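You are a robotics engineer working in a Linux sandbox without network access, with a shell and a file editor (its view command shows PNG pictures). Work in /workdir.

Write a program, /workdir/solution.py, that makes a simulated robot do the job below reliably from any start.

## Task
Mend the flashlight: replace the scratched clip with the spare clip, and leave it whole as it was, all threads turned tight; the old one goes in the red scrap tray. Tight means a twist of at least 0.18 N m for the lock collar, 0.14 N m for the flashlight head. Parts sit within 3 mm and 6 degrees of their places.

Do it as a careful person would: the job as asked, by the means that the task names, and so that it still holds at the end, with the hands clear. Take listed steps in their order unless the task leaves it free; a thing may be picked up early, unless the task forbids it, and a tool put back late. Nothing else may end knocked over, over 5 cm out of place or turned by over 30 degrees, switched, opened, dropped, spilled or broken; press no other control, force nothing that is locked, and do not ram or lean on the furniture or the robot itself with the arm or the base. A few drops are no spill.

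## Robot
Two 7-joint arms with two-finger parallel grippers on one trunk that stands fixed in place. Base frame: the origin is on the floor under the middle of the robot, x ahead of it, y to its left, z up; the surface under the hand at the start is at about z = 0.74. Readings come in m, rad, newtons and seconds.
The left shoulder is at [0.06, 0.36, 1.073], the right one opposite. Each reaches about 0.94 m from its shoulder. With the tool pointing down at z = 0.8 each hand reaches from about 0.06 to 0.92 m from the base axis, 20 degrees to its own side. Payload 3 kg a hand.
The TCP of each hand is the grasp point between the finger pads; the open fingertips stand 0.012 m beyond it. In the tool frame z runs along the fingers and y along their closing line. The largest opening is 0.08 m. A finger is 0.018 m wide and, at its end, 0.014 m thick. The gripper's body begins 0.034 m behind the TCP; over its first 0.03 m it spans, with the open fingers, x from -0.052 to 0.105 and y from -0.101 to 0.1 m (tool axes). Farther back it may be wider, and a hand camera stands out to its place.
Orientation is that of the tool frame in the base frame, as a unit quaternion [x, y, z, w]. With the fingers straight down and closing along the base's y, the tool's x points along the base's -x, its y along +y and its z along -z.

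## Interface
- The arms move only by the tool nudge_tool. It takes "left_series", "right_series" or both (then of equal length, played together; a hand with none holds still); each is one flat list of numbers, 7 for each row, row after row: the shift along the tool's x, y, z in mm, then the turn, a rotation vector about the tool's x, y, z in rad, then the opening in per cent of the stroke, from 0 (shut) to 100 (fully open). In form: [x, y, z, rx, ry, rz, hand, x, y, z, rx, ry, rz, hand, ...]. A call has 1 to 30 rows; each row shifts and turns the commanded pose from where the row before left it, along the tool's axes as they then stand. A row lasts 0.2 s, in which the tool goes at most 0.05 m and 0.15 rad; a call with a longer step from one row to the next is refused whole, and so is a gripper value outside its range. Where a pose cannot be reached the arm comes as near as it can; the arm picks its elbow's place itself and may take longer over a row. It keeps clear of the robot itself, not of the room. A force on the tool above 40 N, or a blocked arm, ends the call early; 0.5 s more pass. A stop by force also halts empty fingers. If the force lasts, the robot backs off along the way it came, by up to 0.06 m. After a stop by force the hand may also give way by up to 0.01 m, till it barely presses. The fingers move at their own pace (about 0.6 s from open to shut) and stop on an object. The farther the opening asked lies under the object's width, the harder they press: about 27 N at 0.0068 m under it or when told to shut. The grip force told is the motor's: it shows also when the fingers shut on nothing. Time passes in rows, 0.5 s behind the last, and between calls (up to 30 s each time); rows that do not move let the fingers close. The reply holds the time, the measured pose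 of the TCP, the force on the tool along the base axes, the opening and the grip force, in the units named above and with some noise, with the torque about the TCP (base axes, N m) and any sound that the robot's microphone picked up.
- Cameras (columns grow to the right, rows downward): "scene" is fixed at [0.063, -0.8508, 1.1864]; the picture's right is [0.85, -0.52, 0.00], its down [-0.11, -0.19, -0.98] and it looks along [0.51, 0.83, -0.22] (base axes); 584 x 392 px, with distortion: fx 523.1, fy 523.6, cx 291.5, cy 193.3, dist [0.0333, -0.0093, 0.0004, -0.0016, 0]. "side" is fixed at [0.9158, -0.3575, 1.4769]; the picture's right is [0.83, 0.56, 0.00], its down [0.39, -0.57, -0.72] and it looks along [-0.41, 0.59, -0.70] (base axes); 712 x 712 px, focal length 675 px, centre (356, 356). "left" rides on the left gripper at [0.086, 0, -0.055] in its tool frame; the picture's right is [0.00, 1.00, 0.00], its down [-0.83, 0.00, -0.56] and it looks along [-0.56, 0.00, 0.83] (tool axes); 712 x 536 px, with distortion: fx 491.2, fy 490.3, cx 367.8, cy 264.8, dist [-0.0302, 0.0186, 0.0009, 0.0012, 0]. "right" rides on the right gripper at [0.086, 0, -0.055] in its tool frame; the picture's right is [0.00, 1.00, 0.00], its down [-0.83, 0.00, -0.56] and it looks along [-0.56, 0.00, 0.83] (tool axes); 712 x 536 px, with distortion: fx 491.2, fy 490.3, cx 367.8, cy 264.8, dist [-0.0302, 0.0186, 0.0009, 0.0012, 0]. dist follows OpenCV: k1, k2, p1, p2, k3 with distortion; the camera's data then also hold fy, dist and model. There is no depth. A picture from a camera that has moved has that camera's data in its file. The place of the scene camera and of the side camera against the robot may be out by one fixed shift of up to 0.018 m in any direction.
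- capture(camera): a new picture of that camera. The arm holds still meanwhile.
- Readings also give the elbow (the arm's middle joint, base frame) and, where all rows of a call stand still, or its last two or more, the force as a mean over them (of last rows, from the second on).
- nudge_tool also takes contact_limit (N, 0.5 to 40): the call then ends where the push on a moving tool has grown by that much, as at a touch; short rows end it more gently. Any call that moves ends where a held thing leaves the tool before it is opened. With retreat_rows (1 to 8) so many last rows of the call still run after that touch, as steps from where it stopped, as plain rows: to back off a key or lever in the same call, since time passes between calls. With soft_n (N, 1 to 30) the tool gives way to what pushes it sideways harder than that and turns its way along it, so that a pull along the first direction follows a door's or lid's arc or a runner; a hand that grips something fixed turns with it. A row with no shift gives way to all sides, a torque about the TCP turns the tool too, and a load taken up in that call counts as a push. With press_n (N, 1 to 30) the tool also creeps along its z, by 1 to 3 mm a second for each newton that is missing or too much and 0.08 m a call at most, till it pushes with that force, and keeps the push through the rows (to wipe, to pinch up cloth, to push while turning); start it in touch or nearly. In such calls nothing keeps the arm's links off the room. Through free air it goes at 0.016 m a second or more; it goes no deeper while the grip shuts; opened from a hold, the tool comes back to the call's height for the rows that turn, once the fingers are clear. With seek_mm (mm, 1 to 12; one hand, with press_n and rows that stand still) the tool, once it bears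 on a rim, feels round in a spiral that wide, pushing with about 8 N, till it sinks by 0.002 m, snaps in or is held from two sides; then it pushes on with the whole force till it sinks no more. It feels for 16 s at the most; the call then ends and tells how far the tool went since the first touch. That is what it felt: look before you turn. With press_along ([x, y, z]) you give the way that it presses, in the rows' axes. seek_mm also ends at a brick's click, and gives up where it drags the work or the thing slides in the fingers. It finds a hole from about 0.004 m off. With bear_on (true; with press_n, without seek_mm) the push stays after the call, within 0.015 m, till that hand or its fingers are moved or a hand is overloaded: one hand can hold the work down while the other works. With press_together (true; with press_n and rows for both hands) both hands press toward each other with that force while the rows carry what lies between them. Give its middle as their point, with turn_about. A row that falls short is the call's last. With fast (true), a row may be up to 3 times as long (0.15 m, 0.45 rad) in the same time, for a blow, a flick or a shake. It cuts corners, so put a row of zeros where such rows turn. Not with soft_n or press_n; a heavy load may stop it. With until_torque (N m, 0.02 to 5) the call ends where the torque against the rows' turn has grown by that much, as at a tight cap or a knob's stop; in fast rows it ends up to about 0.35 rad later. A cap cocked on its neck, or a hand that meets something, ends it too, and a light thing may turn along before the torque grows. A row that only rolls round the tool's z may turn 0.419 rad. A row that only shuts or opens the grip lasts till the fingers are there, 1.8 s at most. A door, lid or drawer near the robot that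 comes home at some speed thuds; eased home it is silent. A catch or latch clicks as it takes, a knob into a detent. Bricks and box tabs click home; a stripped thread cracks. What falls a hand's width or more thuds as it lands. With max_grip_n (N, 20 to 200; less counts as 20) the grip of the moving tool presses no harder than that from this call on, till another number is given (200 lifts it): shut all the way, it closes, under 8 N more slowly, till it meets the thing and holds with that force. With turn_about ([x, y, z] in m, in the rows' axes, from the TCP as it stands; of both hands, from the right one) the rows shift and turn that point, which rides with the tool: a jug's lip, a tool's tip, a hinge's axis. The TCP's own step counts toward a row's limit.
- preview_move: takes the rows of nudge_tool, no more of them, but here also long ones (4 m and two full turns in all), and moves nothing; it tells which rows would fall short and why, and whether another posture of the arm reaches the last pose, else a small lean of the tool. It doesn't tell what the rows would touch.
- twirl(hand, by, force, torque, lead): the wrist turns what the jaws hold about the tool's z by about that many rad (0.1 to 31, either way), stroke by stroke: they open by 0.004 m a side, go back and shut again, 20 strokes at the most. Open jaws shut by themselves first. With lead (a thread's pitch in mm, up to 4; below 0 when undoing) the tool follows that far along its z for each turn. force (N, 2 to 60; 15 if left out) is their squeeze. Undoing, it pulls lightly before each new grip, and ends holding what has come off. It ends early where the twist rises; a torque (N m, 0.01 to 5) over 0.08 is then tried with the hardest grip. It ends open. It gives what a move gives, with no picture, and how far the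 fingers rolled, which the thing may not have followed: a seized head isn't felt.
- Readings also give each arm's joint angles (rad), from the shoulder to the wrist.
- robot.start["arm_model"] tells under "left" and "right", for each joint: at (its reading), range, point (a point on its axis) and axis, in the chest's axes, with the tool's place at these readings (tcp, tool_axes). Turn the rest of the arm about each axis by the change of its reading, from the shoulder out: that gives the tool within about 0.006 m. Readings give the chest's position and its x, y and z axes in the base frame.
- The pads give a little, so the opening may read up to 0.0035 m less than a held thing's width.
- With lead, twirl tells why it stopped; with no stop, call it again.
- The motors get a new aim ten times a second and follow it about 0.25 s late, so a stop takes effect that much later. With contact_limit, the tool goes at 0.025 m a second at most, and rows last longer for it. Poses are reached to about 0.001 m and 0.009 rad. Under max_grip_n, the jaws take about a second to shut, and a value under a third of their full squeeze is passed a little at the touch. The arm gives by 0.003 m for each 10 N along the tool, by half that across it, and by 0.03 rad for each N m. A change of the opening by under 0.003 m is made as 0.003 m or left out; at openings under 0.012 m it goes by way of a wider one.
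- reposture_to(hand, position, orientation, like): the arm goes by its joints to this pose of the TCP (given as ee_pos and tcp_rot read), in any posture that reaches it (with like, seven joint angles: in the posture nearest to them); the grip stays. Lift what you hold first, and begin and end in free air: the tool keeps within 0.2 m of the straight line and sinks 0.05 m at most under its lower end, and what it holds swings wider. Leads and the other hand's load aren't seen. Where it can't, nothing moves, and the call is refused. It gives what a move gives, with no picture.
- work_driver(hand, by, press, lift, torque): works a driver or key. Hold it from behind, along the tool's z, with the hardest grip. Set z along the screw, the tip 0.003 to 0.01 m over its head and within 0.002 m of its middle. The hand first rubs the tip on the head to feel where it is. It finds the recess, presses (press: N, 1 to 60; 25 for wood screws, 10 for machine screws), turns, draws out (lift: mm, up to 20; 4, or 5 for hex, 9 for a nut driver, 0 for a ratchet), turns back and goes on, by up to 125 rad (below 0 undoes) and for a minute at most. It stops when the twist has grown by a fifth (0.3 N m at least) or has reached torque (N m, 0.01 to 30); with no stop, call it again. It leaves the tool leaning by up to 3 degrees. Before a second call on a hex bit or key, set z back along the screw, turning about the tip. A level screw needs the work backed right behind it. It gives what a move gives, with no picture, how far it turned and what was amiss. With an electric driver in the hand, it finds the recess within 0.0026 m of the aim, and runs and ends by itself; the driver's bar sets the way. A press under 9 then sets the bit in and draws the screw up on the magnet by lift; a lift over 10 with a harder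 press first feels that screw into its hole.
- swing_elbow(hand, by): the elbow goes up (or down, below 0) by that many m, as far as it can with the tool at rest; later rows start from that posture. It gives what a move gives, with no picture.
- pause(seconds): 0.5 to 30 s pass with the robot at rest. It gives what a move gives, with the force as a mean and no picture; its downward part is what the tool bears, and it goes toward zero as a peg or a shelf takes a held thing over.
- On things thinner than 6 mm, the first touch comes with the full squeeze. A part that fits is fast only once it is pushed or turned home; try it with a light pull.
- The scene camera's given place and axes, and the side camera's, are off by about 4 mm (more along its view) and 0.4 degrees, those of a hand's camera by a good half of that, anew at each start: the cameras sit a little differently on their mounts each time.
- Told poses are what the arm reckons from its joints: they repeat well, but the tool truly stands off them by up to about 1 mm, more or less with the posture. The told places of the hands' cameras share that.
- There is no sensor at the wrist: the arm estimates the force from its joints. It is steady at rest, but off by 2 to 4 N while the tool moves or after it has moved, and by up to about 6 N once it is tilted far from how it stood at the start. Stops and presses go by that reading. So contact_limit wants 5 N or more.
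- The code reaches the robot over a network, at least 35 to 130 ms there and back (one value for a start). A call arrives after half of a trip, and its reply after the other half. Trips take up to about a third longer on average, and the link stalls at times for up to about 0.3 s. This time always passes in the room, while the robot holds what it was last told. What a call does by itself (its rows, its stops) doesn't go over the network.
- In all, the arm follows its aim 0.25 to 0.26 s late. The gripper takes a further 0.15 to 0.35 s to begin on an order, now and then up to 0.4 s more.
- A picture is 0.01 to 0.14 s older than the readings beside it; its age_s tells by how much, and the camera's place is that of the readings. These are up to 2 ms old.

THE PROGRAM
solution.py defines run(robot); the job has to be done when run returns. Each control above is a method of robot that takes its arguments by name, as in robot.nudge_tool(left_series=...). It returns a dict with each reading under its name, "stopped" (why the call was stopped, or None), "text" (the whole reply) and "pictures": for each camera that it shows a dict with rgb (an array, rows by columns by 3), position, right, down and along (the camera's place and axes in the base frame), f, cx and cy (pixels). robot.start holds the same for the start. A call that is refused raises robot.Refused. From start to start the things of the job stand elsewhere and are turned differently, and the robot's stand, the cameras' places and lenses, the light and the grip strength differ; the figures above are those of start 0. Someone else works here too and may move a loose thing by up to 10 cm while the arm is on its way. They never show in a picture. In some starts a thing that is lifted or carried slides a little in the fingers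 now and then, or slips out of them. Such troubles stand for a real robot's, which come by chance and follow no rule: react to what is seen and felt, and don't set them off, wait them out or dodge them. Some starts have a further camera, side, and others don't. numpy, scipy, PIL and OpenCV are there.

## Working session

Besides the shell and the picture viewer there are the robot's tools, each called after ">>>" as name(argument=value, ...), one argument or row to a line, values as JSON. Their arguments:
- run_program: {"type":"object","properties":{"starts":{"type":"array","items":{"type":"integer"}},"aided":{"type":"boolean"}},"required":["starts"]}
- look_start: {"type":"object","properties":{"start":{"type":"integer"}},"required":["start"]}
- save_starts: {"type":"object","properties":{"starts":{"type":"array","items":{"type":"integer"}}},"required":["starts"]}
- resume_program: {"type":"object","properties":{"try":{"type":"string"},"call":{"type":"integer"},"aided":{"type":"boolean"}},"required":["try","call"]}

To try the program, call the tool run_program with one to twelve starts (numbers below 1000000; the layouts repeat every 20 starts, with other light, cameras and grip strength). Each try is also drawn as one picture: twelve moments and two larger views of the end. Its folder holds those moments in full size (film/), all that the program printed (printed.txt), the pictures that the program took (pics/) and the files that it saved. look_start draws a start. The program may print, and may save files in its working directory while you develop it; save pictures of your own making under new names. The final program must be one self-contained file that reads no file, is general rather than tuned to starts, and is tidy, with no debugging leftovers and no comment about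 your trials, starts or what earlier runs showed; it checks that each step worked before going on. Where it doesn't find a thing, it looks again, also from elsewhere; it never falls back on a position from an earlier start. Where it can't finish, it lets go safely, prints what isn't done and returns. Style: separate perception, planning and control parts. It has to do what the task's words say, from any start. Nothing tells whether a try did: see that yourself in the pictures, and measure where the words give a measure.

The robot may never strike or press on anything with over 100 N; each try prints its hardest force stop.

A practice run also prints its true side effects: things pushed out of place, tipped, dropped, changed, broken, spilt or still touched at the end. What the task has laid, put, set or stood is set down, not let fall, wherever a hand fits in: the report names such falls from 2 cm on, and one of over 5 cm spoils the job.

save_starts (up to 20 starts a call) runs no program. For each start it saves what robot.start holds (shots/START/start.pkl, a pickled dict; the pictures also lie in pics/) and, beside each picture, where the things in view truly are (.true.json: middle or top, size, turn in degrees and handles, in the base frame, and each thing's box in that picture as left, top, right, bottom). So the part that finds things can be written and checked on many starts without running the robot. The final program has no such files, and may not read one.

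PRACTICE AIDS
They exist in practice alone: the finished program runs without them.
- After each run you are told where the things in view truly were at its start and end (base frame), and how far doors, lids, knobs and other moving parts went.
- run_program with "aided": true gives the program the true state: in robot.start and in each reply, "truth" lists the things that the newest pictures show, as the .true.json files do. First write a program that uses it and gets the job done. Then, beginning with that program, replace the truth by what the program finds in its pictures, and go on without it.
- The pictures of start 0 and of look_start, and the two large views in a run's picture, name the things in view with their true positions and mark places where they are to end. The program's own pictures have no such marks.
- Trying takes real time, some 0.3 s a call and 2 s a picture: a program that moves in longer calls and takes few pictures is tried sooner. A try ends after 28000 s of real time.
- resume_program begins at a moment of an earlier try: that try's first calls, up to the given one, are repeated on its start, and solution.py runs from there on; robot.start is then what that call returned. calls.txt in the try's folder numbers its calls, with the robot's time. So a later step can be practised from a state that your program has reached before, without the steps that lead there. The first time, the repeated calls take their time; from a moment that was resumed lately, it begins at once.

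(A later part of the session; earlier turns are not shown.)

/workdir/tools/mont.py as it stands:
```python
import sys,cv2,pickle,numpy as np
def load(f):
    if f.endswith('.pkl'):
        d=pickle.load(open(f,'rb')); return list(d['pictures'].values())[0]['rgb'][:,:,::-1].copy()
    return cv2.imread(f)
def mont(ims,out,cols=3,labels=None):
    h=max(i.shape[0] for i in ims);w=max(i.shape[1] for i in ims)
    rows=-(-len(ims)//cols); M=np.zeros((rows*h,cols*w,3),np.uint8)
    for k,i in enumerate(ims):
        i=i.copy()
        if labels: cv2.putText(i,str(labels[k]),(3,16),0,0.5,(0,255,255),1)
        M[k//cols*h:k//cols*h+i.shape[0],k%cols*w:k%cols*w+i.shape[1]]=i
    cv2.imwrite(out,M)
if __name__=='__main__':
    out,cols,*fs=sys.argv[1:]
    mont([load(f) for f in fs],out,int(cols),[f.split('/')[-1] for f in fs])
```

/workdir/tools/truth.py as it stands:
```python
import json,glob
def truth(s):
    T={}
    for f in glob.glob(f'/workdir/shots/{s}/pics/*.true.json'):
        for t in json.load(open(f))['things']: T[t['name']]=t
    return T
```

```bash
cd /workdir && cat src/30_view.py && cat src/40_things.py
```

```text
# ======================================================================================
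# Perception: pictures and outlines
# ======================================================================================


def ramp(values, low, high):
    """0 at low, 1 at high; low may be the greater of the two."""
    return np.clip((values - low) / (high - low), 0, 1)


class View:
    """A picture with its camera, and maps that tell how well each pixel fits a colour."""

    def __init__(self, picture, camera=None, tool=None, gap=None):
        self.rgb = cv2.GaussianBlur(picture["rgb"].astype(np.float32), (0, 0), 0.8)
        self.camera = told_camera(picture) if camera is None else camera
        self.tool, self.gap = tool, gap
        self.focal = np.array([picture["f"], picture.get("fy", picture["f"])])
        self.centre = np.array([picture["cx"], picture["cy"]])
        self.distortion = np.array(picture.get("dist", np.zeros(5)), float)
        self.size = np.array(self.rgb.shape[1::-1])

    def project(self, points):
        """Pixels of points; those behind or far beside the camera land far outside."""
        local = apply(inverse(self.camera), points)
        x, y = np.moveaxis(local[..., :2] / np.maximum(local[..., 2:], 0.005), -1, 0)
        k1, k2, p1, p2, k3 = self.distortion
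        r2 = np.minimum(x * x + y * y, 1.5)
        radial = 1 + r2 * (k1 + r2 * (k2 + r2 * k3))
        cross = np.clip(2 * x * y, -1.5, 1.5)
        u = x * radial + p1 * cross + p2 * (r2 + 2 * np.minimum(x * x, 1.5))
        v = y * radial + p2 * cross + p1 * (r2 + 2 * np.minimum(y * y, 1.5))
        pixels = np.stack([u, v], -1) * self.focal + self.centre
        return np.where(local[..., 2:] > 0.005, pixels, -1e4)

    def scale(self, point):
        """Pixels per metre at a point."""
        return self.focal[0] / distance(point, self.camera[:3, 3])

    def on_plane(self, pixel, height):
        """The point at a given height that a pixel shows."""
        ray = self.camera[:3, :3] @ (*(np.subtract(pixel, self.centre) / self.focal), 1.0)
        return self.camera[:3, 3] + ray * (height - self.camera[2, 3]) / min(ray[2], -0.05)

    def sample(self, image, pixels, outside=0.0):
        pixels = np.asarray(pixels, np.float32)
        flat = pixels.reshape(-1, pixels.shape[-2], 2)
        values = cv2.remap(image, flat, None, cv2.INTER_LINEAR,
                           borderMode=cv2.BORDER_CONSTANT, borderValue=outside)
        return values.reshape(pixels.shape[:-1] + image.shape[2:])

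    @cached_property
    def open_view(self):
        mask = np.ones(self.rgb.shape[:2], np.float32)
        if self.tool is not None:
            for corners in finger_blocks(self.gap):
                pixels = self.project(apply(self.tool, corners)).round().astype(np.int32)
                cv2.fillConvexPoly(mask, cv2.convexHull(pixels), 0.0)
        return mask

    @cached_property
    def tones(self):
        """Log red/green, log green/blue and brightness, all relative to the bench's wood."""
        logs = np.log(self.rgb + 4)
        a, b = logs[..., 0] - logs[..., 1], logs[..., 1] - logs[..., 2]
        light = self.rgb.mean(2)
        wood = (a > 0.08) & (a < 0.55) & (b > 0.18) & (b < 0.65) & (light > 80)
        if wood.mean() < 0.02:
            return a - 0.22, b - 0.33, light / 140
        return a - np.median(a[wood]), b - np.median(b[wood]), light / np.median(light[wood])

    @cached_property
    def colours(self):
        a, b, light = self.tones
        lit = ramp(light, 0.04, 0.10)
        maps = {
            "green": ramp(0.75 * b - a, 0.12, 0.36) * ramp(a, 0.05, -0.1) * lit,
            "orange": ramp(a, 0.18, 0.38) * ramp(b, -0.08, 0.1) * lit,
            "red": ramp(a, 0.30, 0.55) * ramp(b, 0.15, -0.02) * lit,
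            "blue": ramp(a + b, -0.68, -0.98) * ramp(b, -0.3, -0.42) * lit,
            "black": ramp(light + 0.3 * np.clip(a + b, -0.55, 0.2), 0.38, 0.08),
            "dark": ramp(np.log(light + 0.02), -0.6, -2.2),
            "pale": ramp(light - 0.8 * (a + b), 0.3, 1.3),
            "grey": ramp(np.hypot(a + 0.2, b + 0.32), 0.32, 0.18) * ramp(light, 0.15, 0.3),
            "white": ramp(b, -0.14, -0.2) * ramp(np.abs(a + 0.16), 0.2, 0.12) * ramp(light, 0.5, 0.7),
            "wood": ramp(np.hypot(a - 0.03, b - 0.03), 0.24, 0.18) * ramp(light, 0.25, 0.4),
        }
        return {name: image.astype(np.float32) for name, image in maps.items()}

    @cached_property
    def paper(self):
        """Mask of large white sheets, with whatever is printed on them."""
        white = ((self.colours["white"] > 0.5) & (self.open_view > 0.5)).astype(np.uint8)
        white = cv2.morphologyEx(white, cv2.MORPH_OPEN, np.ones((7, 7)))
        white = cv2.morphologyEx(white, cv2.MORPH_CLOSE, np.ones((11, 11)))
        mask = np.zeros(white.shape, np.float32)
        for contour in cv2.findContours(white, cv2.RETR_EXTERNAL, cv2.CHAIN_APPROX_SIMPLE)[0]:
            if cv2.contourArea(contour) > 4000:
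                cv2.fillConvexPoly(mask, cv2.convexHull(contour), 1.0)
        return mask


def told_camera(picture):
    axes = np.column_stack([picture["right"], picture["down"], picture["along"]])
    return pose(picture["position"], Rotation.from_matrix(axes).as_matrix())


def paint(view, faces, corner, shape, zoom):
    """Mask of faces (in the base frame) in a zoomed window of the picture."""
    mask = np.zeros(shape, np.uint8)
    pixels = np.clip((view.project(faces) - corner) * zoom, -2e4, 2e4)
    for face in (pixels * 8).round().astype(np.int32):
        cv2.fillConvexPoly(mask, face, 1, shift=3)
    return mask


def outline(view, shape, where, hidden_by=()):
    """Visible outline of a shape: its points, their pixels and the outward normals there."""
    zoom = 3
    ends = view.project(apply(where, shape.edges))
    pixels, along = ends.mean(1), ends[:, 1] - ends[:, 0]
    length = np.linalg.norm(along, axis=1, keepdims=True)
    normals = along[:, ::-1] * (1, -1) / np.maximum(length, 1e-6)
    usable = (length[:, 0] > 0.5) & np.all((pixels > 3) & (pixels < view.size - 4), axis=1)
    if not usable.any():
        return np.zeros((0, 3)), np.zeros((0, 2)), np.zeros((0, 2))
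    points, pixels, normals = shape.points[usable], pixels[usable], normals[usable]
    corner = pixels.min(0) - 8
    window = ((pixels.max(0) + 8 - corner) * zoom).astype(int)[::-1]

    def at(mask, step):
        column, row = ((pixels + step * normals - corner) * zoom).round().astype(int).T
        return mask[row, column].astype(int)

    body = paint(view, apply(where, shape.faces), corner, window, zoom)
    side = at(body, -0.9) - at(body, 0.9)
    keep = (side != 0) & (at(body, -3) - at(body, 3) == side)
    keep &= view.sample(view.open_view, pixels + 3 * side[:, None] * normals) > 0.5
    for other, other_pose in hidden_by:
        cover = paint(view, apply(other_pose, other.faces), corner, window, zoom)
        keep &= at(cover, -4) + at(cover, 0) + at(cover, 4) == 0
    return points[keep], pixels[keep], (normals * side[:, None])[keep]


def find_edges(view, colour, pixels, normals, reach):
    """Along each normal, where the colour ends, and how distinctly (0 to 1).

    Without a colour, as for bright metal, any change in the picture counts.
    """
    steps = np.arange(-reach - 4, reach + 4.1, 0.5)
    lines = pixels[:, None] + steps[None, :, None] * normals[:, None]
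    rgb = np.sqrt(view.sample(view.rgb, lines))
    if colour is None:
        profile = ndimage.uniform_filter1d(rgb, 5, axis=1)
        drop = np.tanh(np.linalg.norm(profile[:, :-8] - profile[:, 8:], axis=2) / 3)
    else:
        profile = ndimage.uniform_filter1d(view.sample(view.colours[colour], lines), 5, axis=1)
        drop = profile[:, :-8] - profile[:, 8:]
    steps = steps[4:-4]
    best = np.argmax(drop * (1 - 0.3 * np.abs(steps) / (reach + 2)), axis=1)
    contrast = ((rgb[:, 3:-5] - rgb[:, 5:-3]) ** 2).sum(2) ** 2
    contrast *= np.abs(steps - steps[best, None]) <= 1.5
    offsets = (contrast * steps).sum(1) / (contrast.sum(1) + 1e-9)
    return offsets, np.clip(drop[np.arange(len(best)), best], 0, 1)


def adjust(sightings, count, reach):
    """Numbers, of about unit size, that lay outlines on the edges in the pictures.

    Each sighting is (view, shape, place, hidden_by), where place gives the shape's pose for a set
    of numbers. One more number allows for blur, which makes things look a little fatter or thinner.
    Also returns the share of the outlines that then lies on an edge.
    """
    numbers, support = np.zeros(count), 0.0
    for search in (reach, reach, reach / 2, max(reach / 4, 3), 3):
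        slopes, offsets, strengths = [], [], []
        for view, shape, place, hidden_by in sightings:
            points, pixels, normals = outline(view, shape, place(numbers), hidden_by)
            if len(points) == 0:
                continue
            offset, strength = find_edges(view, shape.colour, pixels, normals, search)
            here, *nudged = [view.project(apply(place(numbers + step), points))
                             for step in np.vstack([np.zeros(count), 0.01 * np.eye(count)])]
            slopes.append(((np.array(nudged) - here) * normals).sum(2).T / 0.01)
            offsets.append(offset + ((pixels - here) * normals).sum(1))
            strengths.append(strength)
        if sum(map(len, offsets)) < 10:
            return np.zeros(count), 0.0
        slope, offset, strength = np.vstack(slopes), np.hstack(offsets), np.hstack(strengths)
        slope = np.column_stack([slope, np.full(len(slope), 0.6)])
        step = np.zeros(count + 1)
        for width in np.geomspace(search, max(search / 6, 0.7), 8):
            weight = strength / (1 + ((offset - slope @ step) / width) ** 2) ** 2 / 4
            step = np.linalg.solve(slope.T @ (weight[:, None] * slope) + np.eye(count + 1),
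                                   slope.T @ (weight * offset) - (*numbers, 0))
        numbers = numbers + step[:-1]
        support = float(np.mean((np.abs(offset - slope @ step) < 1.5) & (strength > 0.15)))
    return numbers, support


def fit_pose(views, shapes, guess, spread, hidden_by=(), reach=12):
    """Pose of a thing's shapes near guess, and its support; spread bounds three shifts and three turns."""

    def place(numbers):
        return moved(guess, numbers * spread)

    numbers, support = adjust([(view, shape, place, hidden_by) for view in views for shape in shapes], 6, reach)
    return place(numbers), support
# ======================================================================================
# Perception: finding the things
# ======================================================================================

ON_A_PLANE = np.array([0.005, 0.005, 0.0, 0.0, 0.0, 0.1])
ANY_WAY = np.array([0.004, 0.004, 0.004, 0.15, 0.15, 0.15])
GOOD_FIT = 0.55
SLIDES = [(sunk, swing) for swing in (0, 0.15, -0.15) for sunk in (0, 0.003, 0.006)]


def turned(rest, count, span=2 * np.pi):
    """A resting pose turned to evenly spaced headings."""
    return [upright((0, 0), 0, yaw) @ rest for yaw in np.arange(count) * span / count]


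def unhidden(view, hidden_by):
    """Mask of the pixels that neither the fingers nor the given (shape, pose) pairs cover."""
    mask = view.open_view
    for shape, where in hidden_by:
        mask = mask * (1 - paint(view, apply(where, shape.faces), 0, mask.shape, 1))
    return mask


def silhouette(view, shape, where, margin):
    """Mask of a shape in a window round it, and the window's corner."""
    faces = apply(where, shape.faces)
    pixels = view.project(faces).reshape(-1, 2)
    corner = np.floor(pixels.min(0)).astype(int) - margin
    window = np.minimum(np.ceil(pixels.max(0)).astype(int) + margin - corner, view.size)
    return paint(view, faces, corner, window[::-1], 1), corner


def cut_out(image, corner, shape):
    shift = np.float32([[1, 0, -corner[0]], [0, 1, -corner[1]]])
    return cv2.warpAffine(image, shift, shape[::-1], flags=cv2.INTER_NEAREST)


def match(view, evidence, shape, where, search):
    """Slide a shape over the picture by up to search metres: its best pose and score (up to 1)."""
    middle = apply(where, shape.points.mean(0))
    scale = view.scale(middle)
    rim, search = int(0.003 * scale) + 2, int(search * scale) + 2
    body, corner = silhouette(view, shape, where, rim)
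    if body.sum() < 20:
        return where, 0.0
    halo = cv2.dilate(body, np.ones((2 * rim + 1,) * 2)) - body
    template = (body / body.sum() - halo / max(halo.sum(), 1)).astype(np.float32)
    window = cut_out(evidence, corner - search, tuple(np.add(body.shape, 2 * search)))
    _, score, _, best = cv2.minMaxLoc(cv2.matchTemplate(window, template, cv2.TM_CCORR))
    pixel = view.project(middle)
    shift = view.on_plane(pixel + best - search, middle[2]) - view.on_plane(pixel, middle[2])
    return shifted(where, shift), score


def candidates(view, shape, rests, hidden_by=(), expected=None):
    """For each patch of a shape's colour, the resting pose that explains it best; the best first.

    Patches can run together, so the pose where the thing is expected is tried as well.
    """
    evidence = (view.colours[shape.colour] - 0.5) * unhidden(view, hidden_by)
    _, _, stats, centres = cv2.connectedComponentsWithStats((evidence > 0).astype(np.uint8))
    size = np.ptp(shape.points, axis=0).max()
    found = [] if expected is None else [match(view, evidence, shape, expected, 0.008)]
    for (_, _, width, height, area), centre in zip(stats[1:], centres[1:]):
        if area < 40:
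            continue
        middles = [apply(rest, shape.points.mean(0)) for rest in rests]
        guesses = [shifted(rest, view.on_plane(centre, middle[2]) - middle)
                   for rest, middle in zip(rests, middles)]
        if not 0.15 < area / max(silhouette(view, shape, guesses[0], 1)[0].sum(), 1) < 5:
            continue
        search = max(size / 3, max(width, height) / view.scale(guesses[0][:3, 3]) - size / 2)
        where, score = max((match(view, evidence, shape, guess, min(search, 0.05)) for guess in guesses),
                           key=lambda result: result[1])
        foot = view.project([(*where[:2, 3], BENCH)])
        if view.sample(view.paper, foot)[0] < 0.5:
            found.append((where, score))
    return sorted((result for result in found if result[1] > 0.25), key=lambda result: -result[1])


def sightings_of(view, shape, rests, hidden_by=(), expected=None, least_score=0.0, cores=()):
    """Poses of what looks like a shape in one of the given resting poses; the best first.

    cores are shapes that stand in its hole.
    """
    for guess, score in candidates(view, shape, rests, hidden_by, expected)[:5]:
        reach = np.clip(0.003 * view.scale(guess[:3, 3]), 6, 14)
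        covers = [*hidden_by, *((core, guess) for core in cores)]
        where, support = fit_pose([view], [shape], guess, ON_A_PLANE, covers, reach)
        if score > least_score and support > GOOD_FIT:
            yield where


def crossing(views, points):
    """Where the sight lines from two cameras through two points come nearest, and how near."""
    eyes = np.array([view.camera[:3, 3] for view in views])
    rays = np.subtract(points, eyes)
    shares = np.linalg.lstsq(rays.T * (1, -1), eyes[1] - eyes[0], rcond=None)[0]
    ends = eyes + shares[:, None] * rays
    return ends.mean(0), distance(*ends)


def locate(views, part, near):
    """From two pictures: the pose of a part that lies any way up near a point, and its support."""
    guesses = []
    for rotation, shape in part.rests:
        evidence = [(view.colours[shape.colour] - 0.5) * view.open_view for view in views]
        middle = shape.points.mean(0)
        for rest in turned(pose(rotation=rotation), 1 if part.is_round and rotation[2, 2] ** 2 > 0.5 else 24):
            guess = shifted(rest, near - apply(rest, middle))
            found, scores = zip(*(match(view, image, shape, guess, 0.035) for view, image in zip(views, evidence)))
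            point, miss = crossing(views, [apply(where, middle) for where in found])
            guesses.append((sum(scores) - 30 * miss, shifted(guess, point - near)))
    best = [guess for _, guess in sorted(guesses, key=lambda guess: -guess[0])[:12]]
    for guess in best[:6]:
        lying = raised(guess, BENCH - part.underside(guess))
        best.append(fit_pose(views, part.details, lying, ON_A_PLANE, reach=20)[0])
    return max((fit_pose(views, part.details, guess, ANY_WAY) for guess in best), key=lambda fit: fit[1])


def lies_in_tray(view, tray, hidden_by):
    """Whether something that is not red lies in the tray."""
    pixels = view.project(apply(tray, box(range(-50, 51), range(-40, 41), (14,))).reshape(101, 81, 3))
    seen = view.sample(cv2.erode(unhidden(view, hidden_by), np.ones((7, 7))), pixels) > 0.5
    redness = view.sample(view.tones[0].astype(np.float32), pixels)[seen]
    return seen.any() and np.sum(redness < 0.5 * np.median(redness)) > 200


def has_wooden_core(view, where, height):
    """Tells the spare clip, which shows the peg in its middle, from the top with its reflector."""
    core = apply(where, box((-5, 0, 5), (-5, 0, 5), (height / MM,)))
    return view.sample(view.colours["wood"], view.project(core)).mean() > 0.6


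def find_fixture(view):
    """Pose of the blue fixture that has a flashlight standing in it, or None."""
    for guess, _ in candidates(view, FIXTURE, turned(upright((0, 0), BENCH), 12, np.pi))[:3]:
        where, support = fit_pose([view], [FIXTURE], guess, ON_A_PLANE, [(FLASHLIGHT, guess)], reach=8)
        _, crowned = fit_pose([view], [BEZEL], raised(where, 0.123), ON_A_PLANE, reach=8)
        if min(support, crowned) > GOOD_FIT:
            return where
    return None


def bench_points(centre, radius, step):
    offsets = np.mgrid[-radius:radius:step, -radius:radius:step].reshape(2, -1).T
    offsets = offsets[np.linalg.norm(offsets, axis=1) < radius]
    return np.column_stack([centre[:2] + offsets, np.full(len(offsets), BENCH)])


def find_card(view, around):
    """Pose of the leaning instruction card's lower edge, with x pointing behind it, or None."""
    points = bench_points(around, 0.4, 0.005)
    white = view.sample(view.paper * view.colours["white"], view.project(points))
    points = points[(white > 0.5) & (points[:, 0] > around[0]), :2]
    if len(points) < 200:
        return None
    edges = []
    for yaw in np.radians(np.arange(-45, 46, 2)):
        depths = (points - around[:2]) @ direction(yaw)
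        front = np.percentile(depths, 0.5)
        edges.append((np.sum(depths < front + 0.015), yaw, front))
    _, yaw, front = max(edges)
    return upright(around[:2] + front * direction(yaw), BENCH, yaw)


def is_bare(view, xy, radius, hidden_by=(), least_seen=0.95):
    """Whether nothing but wood shows on a round patch of the bench, of which enough is in sight."""
    pixels = view.project(bench_points(np.asarray(xy), radius, 0.004))
    seen = view.sample(cv2.erode(unhidden(view, hidden_by), np.ones((25, 25))), pixels) > 0.5
    foreign = view.sample(view.colours["wood"], pixels) < 0.3
    return seen.mean() >= least_seen and np.mean(seen & foreign) < 0.03


def best_heading(views, shape, guesses, hidden_by):
    """The heading, near one of the guessed poses, that suits a shape best; and its support."""
    results = []
    for guess in guesses:
        def place(numbers, guess=guess):
            return moved(guess, (0, 0, 0, 0, 0, 0.2 * numbers[0]))

        numbers, support = adjust([(view, shape, place, hidden_by) for view in views], 1, 12)
        results.append((part_yaw(place(numbers)), support))
    return max(results, key=lambda result: result[1])


def fit_grasp(view, shapes, grasp):
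    """The tool's pose in the frame of a held part, and its support.

    The part may have sunk between the pads, and swung about the line that joins them.
    """
    spread = np.array([0.0007, 0.0004, 0.002, 0.01, 0.06, 0.03])
    pads = view.tool @ pose((0, 0, 0.008))
    down = pads[:3, :3].T @ -UP
    best, most = grasp, 0.0
    for sunk, swing in SLIDES:
        def place(numbers, start=np.r_[sunk * down, 0, swing, 0]):
            return pads @ moved(np.eye(4), start + numbers * spread) @ inverse(pads) @ view.tool @ inverse(grasp)

        numbers, support = adjust([(view, shape, place, ()) for shape in shapes], 6, 12)
        if support > most + 0.03:
            best, most = inverse(place(numbers)) @ view.tool, support
        if most > 0.9:
            break
    return best, most


def went_along(before, after, points, hidden_by):
    """Whether surface points moved with the camera between two pictures, rather than standing still."""
    mask = cv2.erode(unhidden(before, hidden_by), np.ones((9, 9)))
    carried, standing = before.project(points), after.project(points)
    seen = np.minimum(before.sample(mask, carried), before.sample(mask, standing)) > 0.5
    colours = before.sample(before.rgb, carried)
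    changes = [np.abs(after.sample(after.rgb, pixels) - colours)[seen].sum() for pixels in (carried, standing)]
    return changes[0] < changes[1]


def calibrate(views, fixture, crown, crown_pose):
    """How a hand's camera sits on its mount, from pictures of the flashlight taken all round.

    crown is the shape uppermost on the barrel. Returns the change to the mount, the poses of the
    fixture and the crown, and the support.
    """
    spread = np.r_[np.array([3, 3, 4, 5, 5, 5, 5, 5, 30, 5, 5]), [0.2] * 3 * len(views)] * MM

    def unpack(numbers):
        values = numbers * spread
        (x, y, yaw, crown_x, crown_y), jitter = values[6:11], values[11:].reshape(-1, 3)
        return (moved(np.eye(4), values[:6]), moved(fixture, (x, y, 0, 0, 0, yaw)),
                shifted(crown_pose, (crown_x, crown_y, 0)), jitter)

    def placer(index, which):
        def place(numbers):
            change, *poses, jitter = unpack(numbers)
            camera = views[index].camera
            return camera @ inverse(camera @ change) @ shifted(poses[which], jitter[index])
        return place

    sightings = []
    for index, view in enumerate(views):
        sightings += [(view, FIXTURE_TOP, placer(index, 0), [(FLASHLIGHT, fixture)]),
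                      (view, crown, placer(index, 1), ())]
    numbers, support = adjust(sightings, len(spread), 24)
    return (*unpack(numbers)[:3], support)
```

```bash
cd /workdir && cat tools/lib.py tools/t61.py tools/ed.py tools/dbg.py; ls runs | tail -40
```

```text
import glob,pickle,sys
sys.path.insert(0,'/workdir/tools')
exec(''.join(open(f).read() for f in sorted(glob.glob('/workdir/src/[1-9]*.py'))))
from mont import mont
from truth import truth
def draw(img,view,shape,where,hidden=(),col=(0,255,255),zoom=1):
    pts,px,n=outline(view,shape,where,hidden)
    for p in px: cv2.circle(img,tuple((((p+0.5)*zoom-0.5)*16).astype(int)),12,col,-1,shift=4)
def bgr(view): return np.ascontiguousarray(view.raw[:,:,::-1]) if hasattr(view,'raw') else np.clip(view.rgb[:,:,::-1],0,255).astype(np.uint8)
from crop import crop
MOUNT=pose((0.086,0,-0.055),Rotation.from_matrix(np.column_stack([(0,1,0),(-0.8269,0,-0.5623),(-0.5623,0,0.8269)])).as_matrix())
I4=np.eye(4)
def V(f,side='left',fix=I4):
    d=pickle.load(open(f if f.endswith('pkl') else f'/workdir/runs/{f}.pkl','rb')); p=d['pictures'][side]
    tool=pose(d[side+'_ee_pos'],told_camera(p)[:3,:3]@MOUNT[:3,:3].T)
    v=View(p,tool@MOUNT@fix,tool,d[side+'_finger_gap']); v.raw=p['rgb']; v.d=d; return v
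def overlay(v,items,half=120,centre=None,out=520):
    c=v.project(items[0][1][None,:3,3])[0] if centre is None else np.array(centre,float)
    im=crop(bgr(v),c[0],c[1],half,out); k=out/2/half
    for it in items:
        pts,px,n=outline(v,it[0],it[1],it[2] if len(it)>2 else ())
        for p in px: cv2.circle(im,tuple((((p-c)*k+out/2)*16).astype(int)),16,(0,255,255),-1,shift=4)
    return im
def D(s,run='012'): return pickle.load(open(f'/workdir/runs/{run}_start{s}/data.pkl','rb'))
def W(d,fix=I4):
    side=d['side']; p=d['pictures'][side]
    tool=pose(d[side+'_ee_pos'],told_camera(p)[:3,:3]@MOUNT[:3,:3].T)
    v=View(p,tool@MOUNT@fix,tool,d[side+'_finger_gap']); v.raw=p['rgb']; v.d=d; return v
def L(run,n):
    """view and scene from a logged picture"""
    d=pickle.load(open(glob.glob(f'/workdir/runs/{run}/v{n:03d}.pkl')[0],'rb')); p=dict(d['pic']); p['rgb']=cv2.imdecode(p['rgb'],1)
    v=View(p,d['camera'],d['tool'],d['gap']); v.raw=p['rgb']; v.d=d; sc=Scene()
    for k,x in d['scene'].items(): setattr(sc,k,x)
    for part,(pl,w,h) in zip(sc.parts,d['parts']): part.place,part.where,part.home_yaw=pl,w,h
    return v,sc
def views_before(name,pat):
    out=[]; n=None
    for l in open(glob.glob(f'/workdir/runs/{name}')[0]+'/log.txt'):
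        if ' look v' in l: n=int(l.split()[1][1:])
        if pat in l: out.append(n)
    return out
def sheet(ims,cols,f='/workdir/view/a.png'):
    ims=list(ims)
    while len(ims)%cols: ims.append(ims[0]*0)
    cv2.imwrite(f,np.vstack([np.hstack(ims[i:i+cols]) for i in range(0,len(ims),cols)]))
from lib import *
import os
for d in sorted(glob.glob('/workdir/runs/02[6789]_*')):
    ls=[l for l in open(d+'/log.txt') if 'measure_whole' in l]
    if len(ls)<2: continue
    ns=views_before(os.path.basename(d),'measure_whole'); T={}
    for n in range(ns[-1]-3,ns[-1]+1): T.update(pickle.load(open(f'{d}/v{n:03d}.pkl','rb'))['truth'])
    import re
    a=[float(x) for x in re.findall(r' y(\S+)',ls[0])]; b=[float(x) for x in re.findall(r' y(\S+)',ls[-1])]
    print(os.path.basename(d)[4:],'home eye %.1f clip %.1f'%tuple(a[1:3]),'| end eye %.1f (%s) clip %.1f (%s)'%(b[1],T.get('lanyard ring',{}).get('yaw',np.nan)+90,b[2],T.get('spare clip',{}).get('yaw',np.nan)+90))
def ed(name,*pairs):
    import glob
    f=glob.glob(f'/workdir/src/{name}*.py')[0]; s=open(f).read()
    for a,b in zip(pairs[::2],pairs[1::2]):
        assert s.count(a)==1,(s.count(a),a)
        s=s.replace(a,b)
    open(f,'w').write(s)
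# ---- development logging ----
import pickle as _pickle, traceback as _tb, sys as _sys
_log=open('log.txt','w'); _n=[0]; _T={}; _job=[None]; _calls=[0]
def _w(*a): print(*a,file=_log,flush=True)
def _p(m): return '[%s] y%.1f t%.1f'%(' '.join('%.1f'%v for v in m[:3,3]*1000),np.degrees(part_yaw(m)),np.degrees(tilt(m)))
def _t(m): return '[%s] y%.1f l%.1f'%(' '.join('%.1f'%v for v in m[:3,3]*1000),np.degrees(wrap(tool_yaw(m))),np.degrees(np.arccos(np.clip(-m[2,2],-1,1))))
def _who(): return '<'.join(f.name for f in _tb.extract_stack()[::-1] if f.name[0] not in '_<' and f.name not in('nudge_tool','go','play','follow','run','move','main','look'))[:50]
class _Robot:
    def __init__(s,r): s._r=r; s.start=r.start; s.Refused=r.Refused
    def nudge_tool(s,**k):
        r=s._r.nudge_tool(**k); _calls[0]+=1; side='left' if 'left_series' in k else 'right'
        m=pose(r[side+'_ee_pos'],Rotation.from_quat(r[side+'_tcp_rot']).as_matrix())
        extra=[l for l in r['text'].split('\n') if not l.startswith(('left','right','clock','chest','truth','stopped'))]
        _w('#%d t%.0f'%(_calls[0],r['clock']),side[0],_who(),_t(m),'gap%.1f'%(r[side+'_finger_gap']*1000),'G%.0f'%r[side+'_finger_force'],'Fz',r[side+'_ft_force'][2],'Tz',r[side+'_ft_torque'][2],'STOP '+r['stopped'].split(': ',1)[-1][:60] if r['stopped'] else '',extra or '')
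        return r
    def capture(s,**k):
        r=s._r.capture(**k); _calls[0]+=1; _T.clear(); _T.update({t['name']:t for t in r.get('truth',[])}); s._pic=r['pictures'][k['camera']]; return r
def _wrap(cls,name,show):
    f=getattr(cls,name) if not isinstance(cls,dict) else cls[name]
    def _g(*a,**k):
        r=f(*a,**k); _w('     ',name,show(r,*a)); return r
    setattr(cls,name,_g) if not isinstance(cls,dict) else cls.__setitem__(name,_g)
def _seen(view,arm):
    _n[0]+=1; j=_job[0]
    st={k:v for k,v in vars(j.scene).items() if isinstance(v,np.ndarray)}
    pic=dict(arm.robot._pic); pic['rgb']=cv2.imencode('.png',pic['rgb'])[1]
    _pickle.dump(dict(pic=pic,camera=view.camera,tool=view.tool,gap=view.gap,scene=st,parts=[(p.place,p.where,p.home_yaw) for p in j.scene.parts],grasp=j.grasp,truth=dict(_T)),open('v%03d.pkl'%_n[0],'wb'))
    return 'v%03d #%d %s '%(_n[0],_calls[0],_who())+'; '.join('%s %s y%s t%s'%(n,t['centre'],t['yaw'],t.get('tilt')) for n,t in _T.items() if j.held and 'centre' in t and (n==j.held.name or j.held.name=='top' and 'head' in n))
_wrap(Arm,'look',_seen)
_wrap(globals(),'fit_grasp',lambda r,v,p,g:'%s sup %.2f change mm %s deg %s -> %s'%(_job[0].held.name,r[1],((inverse(r[0])-inverse(g))[:3,3]*1000).round(1),np.degrees(rotation_vector(inverse(r[0])@g)).round(1),_p(v.tool@inverse(r[0]))))
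_wrap(Scene,'measure_axis',lambda r,s,v:(r,(s.axis*1000).round(1)))
_wrap(Scene,'measure_seated',lambda r,s,v,p:(p.name,r and _p(p.where)))
_wrap(Scene,'measure_whole',lambda r,s,v:(r,[_p(p.where) for p in s.stack() if p is not s.grip]))
_wrap(Scene,'suspects',lambda r,s,v,p:(p.name,[(x*1000).round() for x in r],_T.get('flashlight head' if p is s.top else p.name)))
_wrap(globals(),'locate',lambda r,v,p,n:(p.name,_p(r[0]),round(r[1],2)))
_wrap(globals(),'lies_in_tray',lambda r,*a:r)
_wrap(Job,'choose_place',lambda r,s,g,o:(g,_p(r),'tool',_t(r@s.grasp)))
_wrap(Scene,'find_part',lambda r,s,v,p:(p.name,r and _p(p.where)))
_wrap(Scene,'find_tray',lambda r,s,v:r and _p(s.tray))
_wrap(globals(),'calibrate',lambda r,*a:((r[0][:3,3]*1000).round(1),(rotation_vector(r[0])*1000).round(1),round(r[3],2)))
_wrap(globals(),'plan_pick',lambda r,a,s,p,g:r and (p.name,r[0].side,_t(r[1]),'world',_t(p.where@r[1])))
_wrap(globals(),'plan_shove',lambda r,a,s,p:(p.name,r[0].side,_t(r[1]),_t(r[2])))
_wrap(Job,'comes_off',lambda r,s,p:(p.name,r))
_wrap(Scene,'measure_leg',lambda r,s,v:(r,_p(s.spare.where)))
_wrap(Job,'try_twist',lambda r,*a:round(r,2))
_print=print
def print(*a,**k):
    _print(*a,**k)
    if 'file' not in k: _w('PRINT',*a)
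_init=Job.__init__
def _i(s,r): _job[0]=s; _init(s,r)
Job.__init__=_i
_run=run
def run(robot): _run(_Robot(robot))
027_start54
027_start55
027_start56
027_start57
028_start58
028_start59
028_start60
028_start61
028_start62
028_start63
028_start64
028_start65
028_start66
028_start67
028_start68
028_start69
029_start59
029_start70
029_start71
029_start72
029_start73
029_start74
029_start75
029_start76
029_start77
029_start78
029_start79
029_start84
030_start100
030_start101
030_start102
030_start103
030_start104
030_start105
030_start106
030_start107
030_start108
030_start109
030_start110
030_start111
```

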